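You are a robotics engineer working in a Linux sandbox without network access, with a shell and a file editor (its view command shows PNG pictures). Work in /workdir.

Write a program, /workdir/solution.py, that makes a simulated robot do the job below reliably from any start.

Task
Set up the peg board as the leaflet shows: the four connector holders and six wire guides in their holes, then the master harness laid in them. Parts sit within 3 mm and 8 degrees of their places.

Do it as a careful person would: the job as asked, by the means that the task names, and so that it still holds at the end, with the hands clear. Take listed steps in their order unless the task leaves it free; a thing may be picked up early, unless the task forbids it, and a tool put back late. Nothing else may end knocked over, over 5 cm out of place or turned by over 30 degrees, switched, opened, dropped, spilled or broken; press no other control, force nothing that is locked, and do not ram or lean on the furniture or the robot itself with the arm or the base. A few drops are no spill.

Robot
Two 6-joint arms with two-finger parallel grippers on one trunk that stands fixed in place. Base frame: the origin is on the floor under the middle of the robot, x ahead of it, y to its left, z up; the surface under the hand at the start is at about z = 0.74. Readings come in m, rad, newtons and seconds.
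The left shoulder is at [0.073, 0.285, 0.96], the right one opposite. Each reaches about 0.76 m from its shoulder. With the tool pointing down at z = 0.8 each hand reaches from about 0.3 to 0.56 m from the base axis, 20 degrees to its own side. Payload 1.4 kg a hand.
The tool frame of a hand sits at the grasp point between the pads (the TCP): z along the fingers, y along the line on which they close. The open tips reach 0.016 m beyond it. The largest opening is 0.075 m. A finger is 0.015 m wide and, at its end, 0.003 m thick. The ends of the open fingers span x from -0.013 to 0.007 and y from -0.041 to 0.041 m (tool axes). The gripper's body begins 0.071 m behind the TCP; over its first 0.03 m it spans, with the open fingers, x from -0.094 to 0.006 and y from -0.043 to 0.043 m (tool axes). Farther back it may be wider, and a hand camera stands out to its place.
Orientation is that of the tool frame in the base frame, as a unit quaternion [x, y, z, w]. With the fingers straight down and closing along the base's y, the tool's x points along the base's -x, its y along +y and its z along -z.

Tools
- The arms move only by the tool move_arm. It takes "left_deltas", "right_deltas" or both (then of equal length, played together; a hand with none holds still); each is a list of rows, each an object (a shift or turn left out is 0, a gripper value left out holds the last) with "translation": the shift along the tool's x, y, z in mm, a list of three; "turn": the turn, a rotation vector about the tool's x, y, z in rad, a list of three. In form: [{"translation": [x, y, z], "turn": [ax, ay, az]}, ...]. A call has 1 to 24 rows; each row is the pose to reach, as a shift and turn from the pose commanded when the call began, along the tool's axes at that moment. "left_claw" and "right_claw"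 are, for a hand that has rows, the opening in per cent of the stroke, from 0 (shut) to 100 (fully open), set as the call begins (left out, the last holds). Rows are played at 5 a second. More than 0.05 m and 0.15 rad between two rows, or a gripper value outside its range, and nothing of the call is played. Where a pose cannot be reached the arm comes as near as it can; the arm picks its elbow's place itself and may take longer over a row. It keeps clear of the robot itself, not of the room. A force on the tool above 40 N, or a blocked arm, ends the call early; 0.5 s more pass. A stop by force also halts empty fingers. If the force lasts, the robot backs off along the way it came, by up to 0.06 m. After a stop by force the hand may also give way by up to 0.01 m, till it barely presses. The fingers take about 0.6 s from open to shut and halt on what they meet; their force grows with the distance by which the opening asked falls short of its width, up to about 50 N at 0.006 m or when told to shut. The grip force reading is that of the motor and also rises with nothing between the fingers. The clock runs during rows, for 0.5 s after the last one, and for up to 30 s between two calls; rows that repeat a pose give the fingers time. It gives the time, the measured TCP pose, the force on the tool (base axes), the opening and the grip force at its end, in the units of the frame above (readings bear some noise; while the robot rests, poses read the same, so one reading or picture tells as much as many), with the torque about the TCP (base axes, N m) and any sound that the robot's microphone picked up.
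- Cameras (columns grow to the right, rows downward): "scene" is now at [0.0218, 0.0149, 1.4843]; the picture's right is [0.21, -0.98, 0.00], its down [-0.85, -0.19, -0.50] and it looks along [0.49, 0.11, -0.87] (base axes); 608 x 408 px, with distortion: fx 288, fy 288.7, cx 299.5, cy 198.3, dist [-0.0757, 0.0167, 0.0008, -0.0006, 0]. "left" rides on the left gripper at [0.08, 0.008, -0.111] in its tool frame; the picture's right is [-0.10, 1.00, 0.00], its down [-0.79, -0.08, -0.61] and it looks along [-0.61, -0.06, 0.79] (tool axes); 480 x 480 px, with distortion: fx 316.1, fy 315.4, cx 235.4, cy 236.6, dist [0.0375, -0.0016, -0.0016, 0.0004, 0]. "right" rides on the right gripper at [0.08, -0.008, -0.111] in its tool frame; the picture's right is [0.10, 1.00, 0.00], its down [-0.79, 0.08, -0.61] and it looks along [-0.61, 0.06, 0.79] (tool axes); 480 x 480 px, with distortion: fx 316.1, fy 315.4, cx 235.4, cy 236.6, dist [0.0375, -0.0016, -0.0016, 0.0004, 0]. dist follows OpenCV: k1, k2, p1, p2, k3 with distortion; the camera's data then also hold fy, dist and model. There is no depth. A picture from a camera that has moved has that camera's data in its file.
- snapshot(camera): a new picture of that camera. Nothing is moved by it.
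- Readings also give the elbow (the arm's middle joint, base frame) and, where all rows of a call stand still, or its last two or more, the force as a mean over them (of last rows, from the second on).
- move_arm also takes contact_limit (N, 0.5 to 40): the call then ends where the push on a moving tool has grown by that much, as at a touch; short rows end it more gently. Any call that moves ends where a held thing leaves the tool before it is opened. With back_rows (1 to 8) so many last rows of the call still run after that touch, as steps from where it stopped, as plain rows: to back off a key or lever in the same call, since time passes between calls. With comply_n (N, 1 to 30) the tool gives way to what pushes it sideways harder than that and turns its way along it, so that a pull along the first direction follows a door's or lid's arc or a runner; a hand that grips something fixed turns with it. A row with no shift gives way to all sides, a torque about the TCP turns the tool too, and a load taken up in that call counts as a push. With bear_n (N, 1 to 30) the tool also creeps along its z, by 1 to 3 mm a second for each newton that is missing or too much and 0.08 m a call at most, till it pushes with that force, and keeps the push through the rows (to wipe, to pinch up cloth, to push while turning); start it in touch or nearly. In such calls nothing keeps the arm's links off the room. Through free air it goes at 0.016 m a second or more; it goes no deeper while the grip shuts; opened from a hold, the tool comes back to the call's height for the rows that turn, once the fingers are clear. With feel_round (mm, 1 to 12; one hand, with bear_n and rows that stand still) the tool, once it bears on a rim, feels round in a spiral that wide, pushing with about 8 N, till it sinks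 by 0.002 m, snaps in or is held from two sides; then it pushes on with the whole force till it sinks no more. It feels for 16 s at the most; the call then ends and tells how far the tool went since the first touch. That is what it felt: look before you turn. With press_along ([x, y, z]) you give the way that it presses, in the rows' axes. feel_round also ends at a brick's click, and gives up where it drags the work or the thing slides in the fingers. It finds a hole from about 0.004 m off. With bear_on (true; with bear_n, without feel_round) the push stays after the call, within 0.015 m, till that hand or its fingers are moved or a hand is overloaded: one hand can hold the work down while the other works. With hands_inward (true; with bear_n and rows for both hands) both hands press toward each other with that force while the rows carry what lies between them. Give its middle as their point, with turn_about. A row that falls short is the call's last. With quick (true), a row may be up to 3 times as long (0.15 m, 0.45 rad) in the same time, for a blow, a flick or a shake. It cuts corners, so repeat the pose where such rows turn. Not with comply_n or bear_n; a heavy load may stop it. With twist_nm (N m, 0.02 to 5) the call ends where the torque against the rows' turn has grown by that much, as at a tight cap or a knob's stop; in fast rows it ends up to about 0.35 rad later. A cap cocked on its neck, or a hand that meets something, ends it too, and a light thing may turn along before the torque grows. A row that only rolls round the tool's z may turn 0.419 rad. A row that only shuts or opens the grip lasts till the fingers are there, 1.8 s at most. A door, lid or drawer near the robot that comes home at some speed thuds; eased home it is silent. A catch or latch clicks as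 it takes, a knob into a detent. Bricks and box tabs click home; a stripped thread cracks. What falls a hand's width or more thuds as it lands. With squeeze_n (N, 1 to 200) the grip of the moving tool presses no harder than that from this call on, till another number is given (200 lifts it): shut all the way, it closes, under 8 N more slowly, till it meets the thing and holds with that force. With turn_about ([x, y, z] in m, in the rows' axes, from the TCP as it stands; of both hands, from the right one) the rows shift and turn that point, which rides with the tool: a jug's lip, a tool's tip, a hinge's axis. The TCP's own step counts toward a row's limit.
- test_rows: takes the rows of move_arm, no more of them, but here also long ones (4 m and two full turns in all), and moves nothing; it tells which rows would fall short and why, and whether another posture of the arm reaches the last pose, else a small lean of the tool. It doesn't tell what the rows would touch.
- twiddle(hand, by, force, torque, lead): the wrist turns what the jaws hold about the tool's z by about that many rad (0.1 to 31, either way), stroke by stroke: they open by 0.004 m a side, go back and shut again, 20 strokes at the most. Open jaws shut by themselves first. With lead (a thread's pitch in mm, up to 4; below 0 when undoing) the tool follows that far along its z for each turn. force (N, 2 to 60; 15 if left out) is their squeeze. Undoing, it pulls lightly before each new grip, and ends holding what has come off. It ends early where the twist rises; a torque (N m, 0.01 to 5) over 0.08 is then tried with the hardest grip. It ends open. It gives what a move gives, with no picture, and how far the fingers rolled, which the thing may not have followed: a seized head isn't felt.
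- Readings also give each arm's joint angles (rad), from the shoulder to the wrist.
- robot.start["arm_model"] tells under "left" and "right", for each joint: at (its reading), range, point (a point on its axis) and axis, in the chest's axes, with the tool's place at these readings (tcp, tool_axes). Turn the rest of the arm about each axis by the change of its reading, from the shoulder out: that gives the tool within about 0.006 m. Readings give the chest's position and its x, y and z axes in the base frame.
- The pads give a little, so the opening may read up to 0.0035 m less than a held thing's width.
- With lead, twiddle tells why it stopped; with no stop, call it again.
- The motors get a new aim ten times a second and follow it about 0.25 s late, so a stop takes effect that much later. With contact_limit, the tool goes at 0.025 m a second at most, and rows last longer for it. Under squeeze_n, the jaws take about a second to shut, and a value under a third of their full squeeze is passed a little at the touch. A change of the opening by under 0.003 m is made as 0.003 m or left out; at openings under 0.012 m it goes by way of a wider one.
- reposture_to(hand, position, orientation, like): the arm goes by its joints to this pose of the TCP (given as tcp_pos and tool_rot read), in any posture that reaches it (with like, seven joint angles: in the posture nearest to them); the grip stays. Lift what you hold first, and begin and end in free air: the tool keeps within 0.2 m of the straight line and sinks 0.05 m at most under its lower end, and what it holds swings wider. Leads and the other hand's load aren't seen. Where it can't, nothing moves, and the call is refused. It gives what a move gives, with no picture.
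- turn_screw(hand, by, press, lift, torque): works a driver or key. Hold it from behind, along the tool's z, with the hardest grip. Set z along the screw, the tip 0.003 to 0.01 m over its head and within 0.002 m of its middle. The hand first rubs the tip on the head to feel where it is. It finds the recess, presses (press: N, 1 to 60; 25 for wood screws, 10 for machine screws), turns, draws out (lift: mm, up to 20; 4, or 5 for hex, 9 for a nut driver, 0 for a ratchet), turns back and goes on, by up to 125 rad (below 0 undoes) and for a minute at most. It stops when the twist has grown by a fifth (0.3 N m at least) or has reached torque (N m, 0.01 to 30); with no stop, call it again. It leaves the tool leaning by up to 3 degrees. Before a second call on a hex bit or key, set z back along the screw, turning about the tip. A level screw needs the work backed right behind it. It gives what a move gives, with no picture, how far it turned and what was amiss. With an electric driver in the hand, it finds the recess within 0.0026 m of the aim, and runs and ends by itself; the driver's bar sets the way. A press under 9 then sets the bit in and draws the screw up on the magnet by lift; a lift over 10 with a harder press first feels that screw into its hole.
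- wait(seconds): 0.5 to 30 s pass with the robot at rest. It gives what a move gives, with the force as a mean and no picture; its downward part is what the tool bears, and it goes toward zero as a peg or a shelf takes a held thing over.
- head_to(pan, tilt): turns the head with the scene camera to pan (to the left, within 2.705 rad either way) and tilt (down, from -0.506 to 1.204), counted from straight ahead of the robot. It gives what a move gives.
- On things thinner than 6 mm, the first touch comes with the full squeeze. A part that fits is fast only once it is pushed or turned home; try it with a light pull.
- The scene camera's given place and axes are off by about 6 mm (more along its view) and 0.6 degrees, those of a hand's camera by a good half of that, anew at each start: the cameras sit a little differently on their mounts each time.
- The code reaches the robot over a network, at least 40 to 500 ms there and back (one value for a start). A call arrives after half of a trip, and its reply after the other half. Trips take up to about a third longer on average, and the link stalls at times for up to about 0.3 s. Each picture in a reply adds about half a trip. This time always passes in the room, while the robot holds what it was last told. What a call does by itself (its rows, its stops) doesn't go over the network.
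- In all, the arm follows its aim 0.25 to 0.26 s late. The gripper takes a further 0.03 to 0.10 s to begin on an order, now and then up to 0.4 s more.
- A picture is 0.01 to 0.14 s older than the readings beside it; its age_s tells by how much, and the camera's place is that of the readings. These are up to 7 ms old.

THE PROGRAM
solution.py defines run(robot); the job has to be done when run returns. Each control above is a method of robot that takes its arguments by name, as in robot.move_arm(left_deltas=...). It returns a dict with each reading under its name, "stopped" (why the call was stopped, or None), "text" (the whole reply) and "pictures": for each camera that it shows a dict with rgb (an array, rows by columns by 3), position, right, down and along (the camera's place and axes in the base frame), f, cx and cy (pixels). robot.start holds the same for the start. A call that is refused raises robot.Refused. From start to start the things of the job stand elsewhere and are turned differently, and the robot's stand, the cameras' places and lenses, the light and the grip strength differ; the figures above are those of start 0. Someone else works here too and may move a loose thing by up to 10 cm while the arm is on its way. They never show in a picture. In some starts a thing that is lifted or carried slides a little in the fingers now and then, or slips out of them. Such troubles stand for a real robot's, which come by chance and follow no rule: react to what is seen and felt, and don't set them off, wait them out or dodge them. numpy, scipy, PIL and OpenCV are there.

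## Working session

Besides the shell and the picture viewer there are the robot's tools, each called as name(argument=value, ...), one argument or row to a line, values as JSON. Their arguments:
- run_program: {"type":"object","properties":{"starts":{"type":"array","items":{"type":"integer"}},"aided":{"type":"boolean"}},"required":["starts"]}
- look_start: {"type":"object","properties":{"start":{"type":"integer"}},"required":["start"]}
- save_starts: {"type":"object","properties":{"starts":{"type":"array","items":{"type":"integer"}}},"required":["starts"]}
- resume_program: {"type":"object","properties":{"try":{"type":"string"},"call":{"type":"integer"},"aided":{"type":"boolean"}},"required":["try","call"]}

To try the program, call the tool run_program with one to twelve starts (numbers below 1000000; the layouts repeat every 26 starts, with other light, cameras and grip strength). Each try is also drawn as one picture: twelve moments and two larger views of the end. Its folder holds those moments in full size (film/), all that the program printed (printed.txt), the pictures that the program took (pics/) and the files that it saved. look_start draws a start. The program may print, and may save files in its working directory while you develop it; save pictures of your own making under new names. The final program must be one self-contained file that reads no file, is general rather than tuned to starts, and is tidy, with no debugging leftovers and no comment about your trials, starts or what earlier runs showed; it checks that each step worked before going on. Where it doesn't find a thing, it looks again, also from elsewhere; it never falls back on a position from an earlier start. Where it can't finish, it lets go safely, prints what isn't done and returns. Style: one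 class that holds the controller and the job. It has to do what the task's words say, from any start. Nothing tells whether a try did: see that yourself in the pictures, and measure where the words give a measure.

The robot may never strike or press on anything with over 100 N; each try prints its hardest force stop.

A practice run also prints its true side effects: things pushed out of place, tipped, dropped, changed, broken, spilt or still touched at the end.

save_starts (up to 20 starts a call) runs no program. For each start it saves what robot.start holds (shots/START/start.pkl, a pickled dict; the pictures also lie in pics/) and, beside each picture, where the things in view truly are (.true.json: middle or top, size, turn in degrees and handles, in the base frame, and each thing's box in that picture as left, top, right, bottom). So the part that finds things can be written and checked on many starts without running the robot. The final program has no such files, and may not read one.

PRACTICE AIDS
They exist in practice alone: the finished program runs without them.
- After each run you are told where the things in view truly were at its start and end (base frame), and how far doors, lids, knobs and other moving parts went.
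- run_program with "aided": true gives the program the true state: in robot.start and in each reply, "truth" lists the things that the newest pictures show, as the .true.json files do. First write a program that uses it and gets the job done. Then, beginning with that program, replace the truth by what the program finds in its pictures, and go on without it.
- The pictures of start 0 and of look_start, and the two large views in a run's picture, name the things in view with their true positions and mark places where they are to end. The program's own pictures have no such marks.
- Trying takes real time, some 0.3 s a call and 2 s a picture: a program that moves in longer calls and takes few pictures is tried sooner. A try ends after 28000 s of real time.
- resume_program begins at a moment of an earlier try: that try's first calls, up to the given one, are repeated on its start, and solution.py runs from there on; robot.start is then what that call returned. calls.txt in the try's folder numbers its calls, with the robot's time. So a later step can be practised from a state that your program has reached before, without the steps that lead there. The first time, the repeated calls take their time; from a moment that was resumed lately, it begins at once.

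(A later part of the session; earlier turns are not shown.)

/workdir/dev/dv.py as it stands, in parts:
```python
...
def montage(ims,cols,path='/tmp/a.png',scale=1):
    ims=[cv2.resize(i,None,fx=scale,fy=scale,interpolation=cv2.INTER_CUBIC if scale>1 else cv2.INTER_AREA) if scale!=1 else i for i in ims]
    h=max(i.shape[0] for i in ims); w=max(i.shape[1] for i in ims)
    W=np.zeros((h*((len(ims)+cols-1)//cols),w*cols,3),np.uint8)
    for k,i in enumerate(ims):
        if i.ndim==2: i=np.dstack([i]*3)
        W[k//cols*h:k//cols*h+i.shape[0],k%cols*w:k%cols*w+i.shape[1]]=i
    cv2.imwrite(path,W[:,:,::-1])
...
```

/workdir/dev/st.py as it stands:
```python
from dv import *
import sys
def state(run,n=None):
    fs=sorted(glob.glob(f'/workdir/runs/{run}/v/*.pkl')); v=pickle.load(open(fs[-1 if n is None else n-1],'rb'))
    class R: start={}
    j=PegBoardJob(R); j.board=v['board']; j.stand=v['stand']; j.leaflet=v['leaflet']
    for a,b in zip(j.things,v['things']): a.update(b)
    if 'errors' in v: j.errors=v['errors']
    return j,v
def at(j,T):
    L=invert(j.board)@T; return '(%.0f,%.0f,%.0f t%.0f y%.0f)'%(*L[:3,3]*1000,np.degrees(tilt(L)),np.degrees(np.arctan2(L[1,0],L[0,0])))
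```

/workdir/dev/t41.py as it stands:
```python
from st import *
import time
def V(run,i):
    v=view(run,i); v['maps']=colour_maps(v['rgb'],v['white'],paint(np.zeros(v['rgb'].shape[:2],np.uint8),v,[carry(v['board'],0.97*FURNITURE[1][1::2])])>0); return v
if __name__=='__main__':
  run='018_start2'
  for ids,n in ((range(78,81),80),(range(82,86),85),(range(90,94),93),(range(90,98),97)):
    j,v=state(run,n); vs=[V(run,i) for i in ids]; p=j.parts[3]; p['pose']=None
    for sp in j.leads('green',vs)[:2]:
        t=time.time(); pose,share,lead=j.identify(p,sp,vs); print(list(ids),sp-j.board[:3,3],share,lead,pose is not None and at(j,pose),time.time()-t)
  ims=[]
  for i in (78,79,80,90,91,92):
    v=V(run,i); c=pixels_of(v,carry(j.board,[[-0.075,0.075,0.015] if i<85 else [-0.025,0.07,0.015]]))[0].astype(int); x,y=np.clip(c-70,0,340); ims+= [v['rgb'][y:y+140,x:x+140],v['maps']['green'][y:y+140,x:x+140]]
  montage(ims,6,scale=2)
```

```bash
cd /workdir/dev; cat src/31_arm.py src/32_board.py | head -430
```

```text
    # ---------------------------------------------------------------- the arms

    def call(self, control, **arguments):
        reply = getattr(self.robot, control)(**arguments)
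        if "clock" in reply:
            self.state = reply
        return reply

    def joints(self, hand):
        """The joint readings, refined by the finer reading of the TCP."""
        q = np.delete(np.array(self.state[hand + "_joint angles"], float), 2)
        jacobian = arm_jacobian(hand, q)[:3]
        miss = np.array(self.state[hand + "_tcp_pos"]) - arm_chain(hand, q)[0][:3, 3]
        return q + jacobian.T @ np.linalg.solve(jacobian @ jacobian.T + 0.01 * np.eye(3), miss)

    def width(self, hand):
        return float(self.state[hand + "_width"])

    def tool_at(self, hand, q, drive=0.0):
        return calibrated_tool(hand, q, drive, self.errors[hand])

    def tool(self, hand):
        """The true pose of the tool in the world frame."""
        return self.tool_at(hand, self.joints(hand), self.drive[hand])

    def joints_for(self, hand, tool, drive=0.0, rounds=3):
        """The joint readings at which the tool truly has these poses."""
        q = arm_joints(hand, tool)
        for _ in range(rounds):
            near = np.clip(q, JOINT_LOW + [0, 0, 0.25, 0, 0, 0], JOINT_HIGH)
            q = arm_joints(hand, tool @ invert(self.tool_at(hand, near, drive)) @ arm_chain(hand, near)[0])
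        return q

    def take_command(self, hand):
        """Makes the commanded pose known by ordering the pose that the arm has; needs free air."""
        q = np.clip(self.joints(hand), JOINT_LOW + 0.01, JOINT_HIGH - 0.01)
        self.command[hand] = tool = arm_chain(hand, q)[0]
        try:
            self.call("reposture_to", hand=hand, position=tool[:3, 3].tolist(), like=np.insert(q, 2, 0.0).tolist(),
                      orientation=Rotation.from_matrix(tool[:3, :3]).as_quat().tolist())
        except self.robot.Refused:
            pass

    def play(self, hand, aims, **options):
        """Commands these joint angles, one a row; tells whether the arm was stopped or fell short."""
        poses = list(arm_chain(hand, np.clip(aims, JOINT_LOW + 0.002, JOINT_HIGH - 0.002))[0])
        path, last = [], self.command[hand]
        for pose in poses:
            step = step_between(last, pose)
            count = int(max(np.linalg.norm(step[:3]) / 0.14, np.linalg.norm(step[3:]) / 0.047)) + 1
            path += [last @ nudge(step * (i + 1) / count) for i in range(count)]
            last = pose
        options[hand + "_claw"] = float(np.clip(100 * self.opening[hand] / FULL_OPENING, 0, 100))
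        while path:
            count = min(len(path), 20)
            steps = step_between(self.command[hand], np.array(path[:count]))
            rows = [{"translation": (1000 * s[3:]).tolist(), "turn": s[:3].tolist()} for s in steps]
            before = self.joints(hand)
            reply = self.call("move_arm", **{hand + "_deltas": rows}, **options)
            self.command[hand], path = path[count - 1], path[count:]
            self.drive[hand] = np.clip(self.drive[hand] + (self.joints(hand) - before) / 0.003, -1, 1)
            if reply["stopped"] or "out of reach" in reply["text"]:
                self.command[hand] = arm_chain(hand, self.joints(hand))[0]
                return True
        return False

    def follow(self, hand, postures, rest=1, learn=False, **options):
        """Moves through postures with the command leading each joint by what its friction takes."""
        at = self.joints(hand)
        aim, way, aims = arm_joints(hand, self.command[hand]), np.zeros(6), []
        for posture in np.array(postures, float).reshape(-1, 6):
            moving = np.abs(posture - at) > JOINT_STEP
            way, at = np.where(moving, np.sign(posture - at), way), np.where(moving, posture, at)
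            friction = FRICTION_LEAD + LOAD_LEAD * np.abs(joint_loads(*arm_chain(hand, posture)))
            aim = np.where(moving, posture + way * friction + self.bias[hand], aim)
            aims.append(aim)
        stopped = self.play(hand, np.array(aims + [aim] * rest), **options)
        if learn and not stopped:
            change = 0.5 * np.clip(at - self.joints(hand), -0.01, 0.01) * np.abs(way)
            self.bias[hand] = np.clip(self.bias[hand] + change, LEAD_BIAS - 0.015, LEAD_BIAS + 0.015)
        return stopped

    @staticmethod
    def joint_path(hand, corners, pace=1.0):
        """Postures, one a row, along straight lines in joint space; they ease in and out."""
        corners = np.array(corners, float)
        dense = np.vstack([np.linspace(a, b, 20, endpoint=False) for a, b in zip(corners, corners[1:])] + [corners[-1:]])
        poses = arm_chain(hand, dense)[0]
        steps = step_between(poses[:-1], poses[1:])
        cost = np.maximum(np.linalg.norm(steps[:, :3], axis=1) / 0.125, np.linalg.norm(steps[:, 3:], axis=1) / 0.04)
        along = np.r_[0.0, np.cumsum(cost / pace + 1e-9)]
        count = int(along[-1]) + 3
        weights = np.minimum(1.0, np.minimum(0.5 * (np.arange(count) + 1), 0.33 * (count - np.arange(count))))
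        marks = np.cumsum(weights) / weights.sum() * along[-1]
        return np.array([np.interp(marks, along, column) for column in dense.T]).T

    def airspace(self, but=None):
        """The obstacles for free travel: what is known, and a layer over the bench as high as any part."""
        return self.obstacles(but) + [block(LAYER, self.board)]

    def load(self):
        """Points on the held thing, in the tool's frame."""
        return carry(self.held["in hand"], SHAPES[self.held["thing"]["kind"]]["edges"][::4, 0]) if self.held else np.zeros((0, 3))

    def room(self, hand, postures, blocks):
        """The gap between the arm, with what it holds, and these blocks at each posture."""
        postures = np.asarray(postures)
        tools, (centres, radii) = self.tool_at(hand, postures), gripper_spheres(self.width(hand))
        return np.min([clearance(carry(tools, centres), radii, blocks), clearance(carry(tools, self.load()), 0.002, blocks + TRUNK),
                       clearance(*arm_spheres(hand, postures), blocks), trunk_gap(hand, postures)], 0)

    def travel(self, hand, goal, pace=1.0):
        """Goes to a posture through free air; tells whether there was a way."""
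        start, blocks = self.joints(hand), self.airspace(self.held and self.held["thing"])
        least = min(0.015, *self.room(hand, [start, goal], blocks)) - 0.003
        routes = [[start, goal]]
        for rise in (0.04, 0.08):
            routes.append([start, *self.joints_for(hand, shifted(self.tool_at(hand, np.array([start, goal])), rise * EZ), rounds=1), goal])
        for rise in (0.12, 0.25):
            routes.append([start, *(np.array([start, goal]) - [0, rise, 0, 0, 0, 0]), goal])
        for route in (routes[0], routes[1], routes[3]):
            half = len(route) // 2
            routes.append(route[:half] + [np.r_[q[0], PARKED[1:5], q[5]] for q in (start, goal)] + route[half:])
        for route in routes:
            if joint_room(np.array(route[1:])).min() > 0:
                path = self.joint_path(hand, route, pace)
                if self.room(hand, self.joint_path(hand, route, 0.4), blocks).min() >= least:
                    if self.follow(hand, path, rest=2):
                        raise RuntimeError("the %s arm was stopped on its way" % hand)
                    return True
        return False

    def park(self, hand):
        if np.abs(self.joints(hand) - PARKED).max() > 0.1:
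            self.opening[hand] = FULL_OPENING
            if not self.travel(hand, PARKED):
                raise RuntimeError("the %s arm has no free way" % hand)

    def glide(self, hand, *goals, pace=0.008, learn=False):
        """Moves the tool along straight lines; gives the step by which it misses the last goal."""
        poses = []
        for start, goal in zip([self.tool(hand), *goals], goals):
            shift, rotation = goal[:3, 3] - start[:3, 3], step_between(start, goal)[:3]
            count = int(max(np.linalg.norm(shift) / pace, np.linalg.norm(rotation) / 0.05)) + 2
            shares = np.linspace(0, 1, count + 1)[1:, None]
            poses += list(frame(start[:3, 3] + shares * shift, start[:3, :3] @ turn(shares * rotation)))
        postures = self.joints_for(hand, np.array(poses), self.drive[hand])
        if joint_room(postures).min() < -0.03:
            raise RuntimeError("the %s arm cannot reach there" % hand)
        if self.follow(hand, postures, learn=learn):
            raise RuntimeError("the %s arm was stopped" % hand)
        return step_between(goals[-1], self.tool(hand))

    def settle(self, hand, goal, tolerance, lever=0.03, pace=0.008):
        """Glides to a pose in free air and takes up what the joints' friction leaves over."""
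        for _ in range(3):
            if np.linalg.norm(self.glide(hand, goal, pace=pace, learn=True) * np.repeat([lever, 1.0], 3)) < tolerance:
                break

    def hover(self, hand, tool, rise):
        """Goes through free air to a place straight above this pose of the tool."""
        if not self.travel(hand, self.joints_for(hand, shifted(tool, rise * EZ))):
            raise RuntimeError("the %s arm has no free way" % hand)
        self.take_command(hand)

    def withdraw(self, hand, rise=None):
        """Lifts the hand, with what it holds, by this much or else as far as free travel needs."""
        tool = self.tool(hand)
        if rise is None:
            rise = FREE_HEIGHT - carry(tool, np.vstack([gripper_spheres(self.width(hand))[0], self.load()]))[:, 2].min()
        if rise > 0.004:
            goals = np.array([shifted(tool, min(0.04, 0.7 * rise) * (EZ if self.held else way_out(tool))), shifted(tool, rise * EZ)])
            if joint_room(self.joints_for(hand, goals)).min() > -0.02:
                self.glide(hand, *goals, pace=0.01)
            else:
                q = self.joints(hand)
                self.follow(hand, np.linspace(q, q - np.eye(6)[1] * rise / abs(arm_jacobian(hand, q)[2, 1]), 10))

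    def set_opening(self, hand, opening):
        self.opening[hand] = opening
        self.play(hand, [arm_joints(hand, self.command[hand])] * 4)

    def relax(self, hand):
        """Takes all push off the tool."""
        self.play(hand, [self.joints(hand) + self.bias[hand]] * 2)

    # ---------------------------------------------------------------- pictures and calibration

    def look(self, camera):
        """A new picture with the camera's pose in the world frame; the board's holes correct that pose."""
        view = dict(self.call("snapshot", camera=camera)["pictures"][camera])
        left, _, right = np.linalg.svd(np.array([view["right"], view["down"], view["along"]], float).T)
        view.update(camera=camera, pose=frame(view["position"], left @ right), fixed=False)
        view["holes"] = self.dark_spots(view)
        if camera in HANDS:
            q = arm_joints(camera, view["pose"] @ invert(camera_mount(camera)))
            tool = self.tool_at(camera, q, self.drive[camera])
            view.update(q=q, drive=self.drive[camera].copy(), width=self.width(camera), tool=tool, pose=tool @ self.mount[camera])
            if len(view["holes"]):
                view["holes"] = view["holes"][in_sight(view, carry(view["pose"], 0.3 * sight_lines(view, view["holes"])), [], 0)]
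        on_board = np.zeros(view["rgb"].shape[:2], np.uint8)
        if self.board is not None:
            self.fix_on_board(view)
            paint(on_board, view, [carry(self.board, 0.97 * FURNITURE[1][1::2])])
        if camera in HANDS:
            view["tool"] = view["pose"] @ invert(self.mount[camera])
        if view["fixed"] and view["found"].sum() >= 12:
            between = pixels_of(view, carry(self.board, HOLE_GRID[view["found"]] + [0.018, 0.018, 0.0]))
            self.whites[camera].append(np.median(sample(view["rgb"], between[None])[0], 0))
        view["maps"] = colour_maps(view["rgb"], np.median(self.whites[camera] or [np.full(3, 200.0)], 0), on_board > 0)
        return view

    @staticmethod
    def dark_spots(view):
        """Centres of the small black spots on a light ground."""
        near = view["camera"] in HANDS
        grey = view["rgb"].max(2).astype(np.float32)
        size = 35 if near else 11
        ground = cv2.morphologyEx(cv2.GaussianBlur(grey, (0, 0), 1.0), cv2.MORPH_CLOSE, np.ones((size, size), np.uint8))
        ratio = grey / np.maximum(ground, 1.0)
        dark, soft = (0.24, 0.32) if near else (0.5, 0.7)
        count, labels, boxes, _ = cv2.connectedComponentsWithStats(((ratio < dark) & (ground > 45)).astype(np.uint8))
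        spots = []
        for label in range(1, count):
            x, y, w, h, area = boxes[label]
            if not (8 if near else 2) <= area <= 900 or min(x, y, grey.shape[1] - x - w, grey.shape[0] - y - h) < 3:
                continue
            window = np.s_[max(y - 5, 0):y + h + 5, max(x - 5, 0):x + w + 5]
            spot = (labels[window] == label).astype(np.uint8)
            grown = [cv2.dilate(spot, np.ones((n, n), np.uint8)) > 0 for n in (3, 5, 9)]
            if (ratio[window][grown[2] & ~grown[1]] > 0.68).mean() < 0.62:
                continue
            weight = np.clip((soft - ratio[window]) / (soft - 0.12), 0, 1) * grown[0]
            rows, columns = np.indices(spot.shape)
            spots.append([(weight * columns).sum() / weight.sum() + window[1].start,
                          (weight * rows).sum() / weight.sum() + window[0].start])
        return np.array(spots).reshape(-1, 2)

    @staticmethod
    def fit_camera(view, pose, points, spread, gates):
        """Refines a camera pose on dark spots at known points; gives it with the matches and their information."""
        tree, start, fit = cKDTree(view["holes"]), pose, None
        for gate in gates:
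            local = carry(invert(pose), points)
            distance, nearest = tree.query(project(view, local))
            found = (distance < gate) & (local[:, 2] > 0.05)
            if found.sum() < 3:
                return None
            for _ in range(3):
                trials = pose @ nudge(np.vstack([np.zeros(6), 1e-5 * np.eye(6)]))
                pixels = project(view, carry(invert(trials), points[found])).reshape(7, -1)
                miss = view["holes"][nearest[found]].ravel() - pixels[0]
                slope = (pixels[1:] - pixels[0]) / 1e-5
                weighted = slope / (0.2 ** 2 * (1 + (miss / (0.3 * gate)) ** 2))
                information = weighted @ slope.T
                pull = step_between(pose, start) / spread ** 2
                pose = pose @ nudge(np.linalg.solve(information + np.diag(spread ** -2.0), weighted @ miss + pull))
            fit = {"pose": pose, "found": found, "information": information}
        return fit

    def fix_on_board(self, view):
        """Corrects a view's pose by the board's holes, and lets the arm's calibration learn from it."""
        if len(view["holes"]) < 4:
            return
        camera, points = view["camera"], carry(self.board, HOLE_GRID)
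        known = camera in HANDS and len(self.fixes[camera]) >= 4
        if known:
            spread = np.r_[[0.012] * 3, [0.004] * 3] * (0.5 if camera in self.calibrated else 1.0)
            fit = self.fit_camera(view, view["pose"], points, spread, (10, 4, 1.5, 1.0))
        else:
            span = np.radians(np.arange(-8, 8.1, 1.0) if camera in HANDS else np.arange(-2, 2.1, 0.5))
            trials = view["pose"] @ frame(rotation=turn(list(itertools.product(span, span, span[::2]))))
            distance = cKDTree(view["holes"]).query(project(view, carry(invert(trials), points)))[0]
            order = np.argsort(-np.exp(-distance ** 2 / (50 if camera in HANDS else 8)).sum(1))[:60:4]
            spread = np.r_[[0.1] * 3, [0.03] * 3] if camera in HANDS else np.r_[[0.02] * 3, [0.012] * 3]
            gates = (10, 5, 2.5, 1.2) if camera in HANDS else (5, 2.5, 1.5)
            fits = [f for f in (self.fit_camera(view, trials[i], points, spread, gates) for i in order) if f]
            fits = [f for f in fits if np.linalg.norm(f["pose"][:3, 3] - view["pose"][:3, 3]) < 0.038]
            fit = max(fits, key=lambda f: f["found"].sum(), default=None)
        if fit is None or fit["found"].sum() < (5 if known else 12):
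            return
        view.update(pose=fit["pose"], fixed=True, found=fit["found"])
        if camera in HANDS:
            noise = np.linalg.inv(fit["information"] + np.eye(6)) + np.diag(np.r_[[0.0015] * 3, [0.0004] * 3] ** 2)
            self.fixes[camera].append((view["q"], view["drive"], fit["pose"], np.linalg.cholesky(np.linalg.inv(noise)).T))
            self.calibrate(camera)

    def calibrate(self, hand):
        """Fits the arm's errors to all the camera poses that the board has given, and to its fingertips."""
        q, drive, poses, weights = (np.array(column) for column in zip(*self.fixes[hand][:10], *self.fixes[hand][10:][-60:]))
        errors, count = self.errors[hand], len(CALIBRATION_MEAN)
        for _ in range(4 if len(q) < 6 else 1):
            trials = errors + np.vstack([np.zeros(count), 1e-6 * np.eye(count)])
            mounts = calibrated_mount(hand, trials)
            steps = step_between(poses, calibrated_tool(hand, q, drive, trials[:, None]) @ mounts[:, None])
            miss = (weights @ steps[..., None]).reshape(count + 1, -1)
            trust = np.repeat(1 / (1 + (miss[0].reshape(-1, 6) ** 2).mean(1) / 9), 6) ** (len(q) >= 6)
            if hand in self.fingertips:
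                lens, pixels = self.fingertips[hand]
                off = (project(lens, carry(invert(mounts), OPEN_FINGERTIPS)) - pixels).reshape(-1, 4) / 0.4
                miss, trust = np.hstack([miss, off]), np.r_[trust, np.ones(4)]
            slope = (miss[1:] - miss[0]) / 1e-6
            pull = (errors - CALIBRATION_MEAN) / CALIBRATION_SPREAD ** 2
            normal = slope * trust @ slope.T + np.diag(CALIBRATION_SPREAD ** -2.0)
            errors = errors - np.linalg.solve(normal, slope * trust @ miss[0] + pull)
        self.errors[hand], self.mount[hand] = errors, calibrated_mount(hand, errors)

    def find_fingertips(self, hand, views):
        """Finds the open fingers' tips, which stand still in these views while the board behind them moves."""
        grey = np.percentile([view["rgb"].mean(2) for view in views], 80, axis=0)
        expected, tips = project(views[0], carry(invert(self.mount[hand]), OPEN_FINGERTIPS)), []
        for x, y in np.round(expected).astype(int) - 24:
            window = grey[y:y + 54, x:x + 48]
            light, dark = np.median(window[:10]), np.percentile(window[-16:], 15)
            share = np.clip((light - window) / max(light - dark, 1.0), 0, 1)
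            labels = cv2.connectedComponents((share > 0.55).astype(np.uint8))[1]
            finger = labels == np.bincount(labels[-1], minlength=2)[1:].argmax() + 1
            share *= cv2.dilate(finger.astype(np.uint8), np.ones((3, 3), np.uint8))
            widths = share.sum(1)
            top = int(np.argmax(widths > 2.5))
            if top > 0:
                tips.append([x + np.average(np.arange(48), weights=share[top:top + 2].sum(0)),
                             y + top - (widths[top] - 2.5) / (widths[top] - widths[top - 1])])
        if len(tips) == 2 and np.abs(tips - expected).max() < 14 and np.ptp(tips - expected, axis=0).max() < 7:
            self.fingertips[hand] = views[0], np.array(tips)
            self.calibrate(hand)

    @staticmethod
    def match_lattice(points, lattice, pitch, tolerance):
        """The level pose of a lattice of holes that explains most of these points, and how many."""
        if len(points) < 4:
            return None, 0
        tree, best = cKDTree(points[:, :2]), (None, 0)
        for i, j in sorted(tree.query_pairs(1.08 * pitch)):
            edge = points[j] - points[i]
            if np.linalg.norm(edge) < 0.92 * pitch:
                continue
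            for quarter in (0, 1):
                rotation = about(2, (np.arctan2(edge[1], edge[0]) + quarter * np.pi / 2 + np.pi / 2) % np.pi - np.pi / 2)
                poses = frame(points[i] - lattice @ rotation.T, rotation)
                distance = tree.query(carry(poses, lattice)[..., :2])[0]
                score = np.exp(-(distance / (2 * tolerance)) ** 2).sum(1)
                if score.max() > best[1]:
                    best = poses[score.argmax()], score.max()
        pose, found = best[0], np.zeros(1, bool)
        for gate in (3, 2, 1) if pose is not None else ():
            distance, nearest = tree.query(carry(pose, lattice)[:, :2])
            found = distance < gate * tolerance
            if found.sum() < 3:
                return None, 0
            pose = level_fit(lattice[found], points[nearest[found]])
        return pose, int(found.sum())

    def find_board(self):
        """Finds the board in the scene camera's picture; that fixes the world frame."""
        for pan, tilt in ((-0.15, 1.05), (0.2, 1.15), (-0.5, 0.95)):
            self.call("head_to", pan=pan, tilt=tilt)
            self.call("wait", seconds=0.5)
            view = self.look("scene")
            if len(view["holes"]) >= 20:
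                pose, count = self.match_lattice(points_at_height(view, view["holes"], BOARD_Z), HOLE_GRID, PITCH, 0.007)
                if count >= 27:
                    self.board = pose
                    return
        raise RuntimeError("the peg board was not found")

    def use(self, hand):
        """Gets the other arm out of the way, and calibrates this one on the board if that is still to do."""
        self.park(HANDS[hand == HANDS[0]])
        if hand in self.calibrated:
            return
        targets = carry(self.board, box((-0.03,), (-0.1, 0.0, 0.1), (0.0,)))
        azimuth, elevation, distance, roll = box(np.radians(np.arange(-150, 151, 30)), np.radians([32, 50, 68, 82]),
                                                 (0.22, 0.29, 0.36), (-0.45, 0.0, 0.45)).T
        postures, tools = self.vantages(hand, self.viewpoint(hand, targets[:, None], distance, azimuth, elevation, roll=roll), 0.019)
        counts = np.array([self.would_see(hand, tool, carry(self.board, HOLE_GRID), []).sum() for tool in tools])
        postures, counts = postures[counts >= 16], counts[counts >= 16]
        chosen = list(postures[np.argsort(np.abs(postures - np.median(postures, 0)).sum(1) - 0.1 * counts)[:1]])
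        while 0 < len(chosen) < 9:
            chosen.append(postures[np.linalg.norm((postures[:, None] - chosen) * JOINT_WEIGHT, axis=2).min(1).argmax()])
        views = self.tour(hand, chosen[:1]) + self.tour(hand, chosen[1:])
        if sum(view["fixed"] for view in views) < 4:
            raise RuntimeError("the %s hand's camera did not find the board" % hand)
        self.calibrated.add(hand)
        self.find_fingertips(hand, views)

    def viewpoint(self, hand, target, distance, azimuth, elevation, aim=(0.0, -0.3), roll=0.0):
        """Tool poses whose camera sees the target from these directions, at the picture's place aim."""
        azimuth, elevation, roll = np.broadcast_arrays(azimuth, elevation, roll)
        along = np.stack([np.cos(azimuth) * np.cos(elevation), np.sin(azimuth) * np.cos(elevation), -np.sin(elevation)], -1)
        right = np.stack([-np.sin(azimuth), np.cos(azimuth), 0 * azimuth], -1)
        sight = np.stack([right, np.cross(along, right), along], -1) @ about(2, roll + 0.1 * SIDE[hand])
        rotation = sight @ about(0, np.arctan(aim[1])) @ about(1, -np.arctan(aim[0]))
        return frame(target - np.asarray(distance)[..., None] * along, rotation) @ invert(self.mount[hand])

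    def vantages(self, hand, tools, gap=0.008):
        """Those of these tool poses that the arm can take in free air, with their postures."""
        tools = tools.reshape(-1, 4, 4)
        postures = self.joints_for(hand, tools, rounds=1)
        keep = np.flatnonzero(joint_room(postures) > 0.1)
        keep = keep[self.room(hand, postures[keep], self.airspace()) > gap]
        return postures[keep], tools[keep]

    def would_see(self, hand, tool, points, screens):
        """Which points the hand's camera would see from this pose of the tool."""
        view = dict(self.robot.start["pictures"][hand], pose=tool @ self.mount[hand], tool=tool, width=self.width(hand))
        return in_sight(view, points, screens, 15)

    def tour(self, hand, postures):
        """Takes a picture at each of these postures, the nearest first."""
        postures, views = list(postures), []
        while postures:
            posture = postures.pop(np.abs((np.array(postures) - self.joints(hand)) * JOINT_WEIGHT).max(1).argmin())
            if self.travel(hand, posture):
                views.append(self.look(hand))
        return views
```

```bash
cd /workdir/dev; cat dv.py; grep -n -A22 "INJECTED drop of master" ../runs/020_start30/log.txt | cut -c1-170; grep -n -A40 "INJECTED drop of master" ../runs/020_start37/log.txt | cut -c1-170;  grep -n "note master10 (" ../runs/020_start37/log.txt | tail -8 | cut -c1-170; grep -n "note master10 (" ../runs/020_start30/log.txt | tail -8 | cut -c1-170
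```

```text
import pickle, glob, numpy as np, cv2
from core import *
np.set_printoptions(precision=4, suppress=True, linewidth=170)
def view(run,i):
    v=pickle.load(open(f'/workdir/runs/{run}/v/{i:04d}.pkl','rb')); v['rgb']=cv2.imread(f'/workdir/runs/{run}/v/{i:04d}.png')[:,:,::-1].copy(); return v
def nviews(run): return len(glob.glob(f'/workdir/runs/{run}/v/*.pkl'))
def montage(ims,cols,path='/tmp/a.png',scale=1):
    ims=[cv2.resize(i,None,fx=scale,fy=scale,interpolation=cv2.INTER_CUBIC if scale>1 else cv2.INTER_AREA) if scale!=1 else i for i in ims]
    h=max(i.shape[0] for i in ims); w=max(i.shape[1] for i in ims)
    W=np.zeros((h*((len(ims)+cols-1)//cols),w*cols,3),np.uint8)
    for k,i in enumerate(ims):
        if i.ndim==2: i=np.dstack([i]*3)
        W[k//cols*h:k//cols*h+i.shape[0],k%cols*w:k%cols*w+i.shape[1]]=i
    cv2.imwrite(path,W[:,:,::-1])
def rect(v,T,o,eu,ev,ur,vr,res,grid=0.01,gamma=1.0,lab=2):
    """rectify onto the plane o+u*eu+v*ev (in frame T)"""
    us=np.arange(ur[0],ur[1],res); vs=np.arange(vr[0],vr[1],res)
    P=np.asarray(o)+us[None,:,None]*np.asarray(eu)+vs[:,None,None]*np.asarray(ev)
    px=pixels_of(v,carry(T,P.reshape(-1,3))).reshape(len(vs),len(us),2)
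    im=cv2.remap(v['rgb'],px.astype(np.float32),None,cv2.INTER_CUBIC)
    im=(255*(im/255.)**gamma).astype(np.uint8)
    if grid:
        ov=im.copy()
        for k in range(int(np.ceil(ur[0]/grid)),int(ur[1]/grid)+1):
            x=int(round((k*grid-ur[0])/res)); cv2.line(ov,(x,0),(x,len(vs)),(0,255,255) if k%5 else (255,0,255),1)
        for k in range(int(np.ceil(vr[0]/grid)),int(vr[1]/grid)+1):
            y=int(round((k*grid-vr[0])/res)); cv2.line(ov,(0,y),(len(us),y),(0,255,255) if k%5 else (255,0,255),1)
        im=cv2.addWeighted(im,0.7,ov,0.3,0)
        for k in range(int(np.ceil(ur[0]/grid)),int(ur[1]/grid)+1):
            if k%lab==0: cv2.putText(im,'%.0f'%(k*grid*1000),(int((k*grid-ur[0])/res)-8,12),0,0.36,(255,255,0),1)
        for k in range(int(np.ceil(vr[0]/grid)),int(vr[1]/grid)+1):
            if k%lab==0: cv2.putText(im,'%.0f'%(k*grid*1000),(0,int((k*grid-vr[0])/res)+4),0,0.36,(255,255,0),1)
    return im
def recal(run):
    V=[view(run,i) for i in range(1,nviews(run)+1)]
    class R: start={}
    j=PegBoardJob(R); j.board=V[-1]['board']
    for h in HANDS:
        vs=[v for v in V if v['camera']==h and v['fixed']]
        if not vs: continue
        for v in vs: j.fix_on_board(v)
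        j.find_fingertips(h,[v for v in vs if v['width']>0.074][:10])
        for _ in range(2): j.calibrate(h)
    for v in V:
        h=v['camera']
        if h in HANDS:
            if not v['fixed']: v['pose']=j.tool_at(h,v['q'],v['drive'])@j.mount[h]
            v['tool']=v['pose']@invert(j.mount[h])
    return j,[None]+V
217:[578 946] INJECTED drop of master10 0.57 (31,160,72 t1 y2)
218-[580 949]   grip w0.0 glides [[0.6, 0.6, 0.8], [-0.2, 0.0, -0.1], [-0.0, 0.1, -0.1], [-2.8, -0.5, -1.6]]
219-[580 949] TROUBLE RuntimeError('the left arm was stopped on its way')
220-[580 949] STOCK
221-[582 954] stock done; missing [] True True
222-[590 972] survey 4 spots, views 149 - 151 cpu 62
223-[590 972]  note master10 False seat None 
224-[590 972] STOCK
225-[593 980] stock done; missing [] True True
226-[599 995] survey 4 spots, views 153 - 154 cpu 64
227-[599 995]  note master10 False seat None 
228-[599 995] STOCK
229-[602 1002] stock done; missing [] True True
230-[608 1019] survey 4 spots, views 156 - 157 cpu 67
231-[608 1019]  note master10 False seat None 
232-[608 1019] STOCK
233-[611 1026] stock done; missing [] True True
234-[617 1042] survey 4 spots, views 159 - 160 cpu 69
235-[617 1042]  note master10 False seat None 
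236-[617 1042] STOCK
237-[620 1050] stock done; missing [] True True
238-[628 1068] survey 4 spots, views 162 - 164 cpu 71
239-[628 1068]  note master10 False seat None 
244:[627 1302] INJECTED drop of master10 0.59 (27,141,110 t4 y-13)
245-[629 1306]   grip w0.0 glides [[1.0, 0.0, 0.3], [2.2, 0.1, 0.2], [0.3, 0.4, -0.1], [0.1, -0.0, -3.2]]
246-[629 1306] TROUBLE RuntimeError('the left arm was stopped on its way')
247-[629 1306] STOCK
248-[631 1311] stock done; missing [] True True
249-[637 1329] survey 4 spots, views 166 - 167 cpu 90
250-[637 1329]  note master10 False seat None 
251-[637 1329] STOCK
252-[640 1338] stock done; missing [] True True
253-[646 1356] survey 4 spots, views 169 - 170 cpu 92
254-[646 1356]  note master10 False seat None 
255-[646 1356] STOCK
256-[649 1364] stock done; missing [] True True
257-[655 1382] survey 4 spots, views 172 - 173 cpu 94
258-[655 1382]  note master10 False seat None 
259-[655 1382] STOCK
260-[658 1391] stock done; missing [] True True
261-[666 1412] survey 4 spots, views 175 - 177 cpu 96
262-[666 1412]  note master10 False seat None 
263-[666 1412] STOCK
264-[669 1421] stock done; missing [] True True
265-[677 1440] survey 4 spots, views 179 - 181 cpu 99
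266-[677 1440]  note master10 False seat None 
267-[677 1440] STOCK
268-[680 1449] stock done; missing [] True True
269-[686 1466] survey 4 spots, views 183 - 184 cpu 101
270-[686 1466]  note master10 False seat None 
271-[686 1466] STOCK
272-[689 1475] stock done; missing [] True True
273-[697 1496] survey 4 spots, views 186 - 188 cpu 103
274-[697 1496]  note master10 False seat None 
275-[697 1496] STOCK
276-[700 1506] stock done; missing [] True True
277-[705 1519] survey 4 spots, views 190 - 191 cpu 105
278-[705 1519]  note master10 False seat None 
279-[705 1519] STOCK
280-[708 1528] stock done; missing [] True True
281-[713 1541] survey 4 spots, views 193 - 194 cpu 107
282-[713 1541]  note master10 False seat None 
283-[713 1541] STOCK
284-[716 1551] stock done; missing [] True True
238:[613 1273]  note master10 (40,369,-20 t0 y113) seat None TRUE err [0.0, -0.2, 0.7] tilt 0/0 yaw 113/113
2554:[6428 17254]  note master10 (-4,-4,-6 t1 y-90) seat None TRUE err [-64.4, -164.0, -23.3] tilt 1/21 yaw -90/-12
2559:[6439 17282]  note master10 (-4,-4,-6 t3 y-90) seat None TRUE err [-64.6, -164.1, -23.2] tilt 3/21 yaw -90/-12
3772:[9471 25564]  note master10 (-5,-4,-6 t1 y-90) seat None TRUE err [-65.0, -163.9, -23.5] tilt 1/21 yaw -90/-12
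211:[566 923]  note master10 (19,389,-20 t0 y132) seat None TRUE err [-0.3, 1.0, 0.7] tilt 0/0 yaw 132/132
```

```bash
cd /workdir/dev; export OMP_NUM_THREADS=1 OPENBLAS_NUM_THREADS=1
for r in 020_start30 020_start37; do python3 - <<E
import glob,os
for f in glob.glob('/workdir/runs/$r/v/*'):
    if int(os.path.basename(f)[:4])>260: os.remove(f)
E
rm -rf ../runs/$r/pics ../runs/$r/tape.pkl; done; du -sh ../runs/020_start30
cat > t50.py <<'E'
from t41 import *
for run,ids in (('020_start30',(148,149,150,151,153,154)),('020_start37',(165,166,167,169,170,175))):
    v=V(run,ids[0]); print([x for x in v['truth'] if 'harness' in x['name']])
ims=[V('020_start30',i)['rgb'] for i in (149,150,151,153)]+[V('020_start37',i)['rgb'] for i in (166,167,169,175)]
montage(ims,4)
E
python3 t50.py
```

```text
96M	../runs/020_start30
[{'name': 'master harness', 'centre': [0.44, 0.132, 0.789], 'size': [0.326, 0.223, 0.016], 'yaw': 3.0, 'tilt': 19, 'foot_top_z': [0.717, 0.861]}]
[{'name': 'master harness', 'centre': [0.442, 0.135, 0.786], 'size': [0.326, 0.223, 0.016], 'yaw': -12.0, 'tilt': 21, 'foot_top_z': [0.711, 0.861]}]
```

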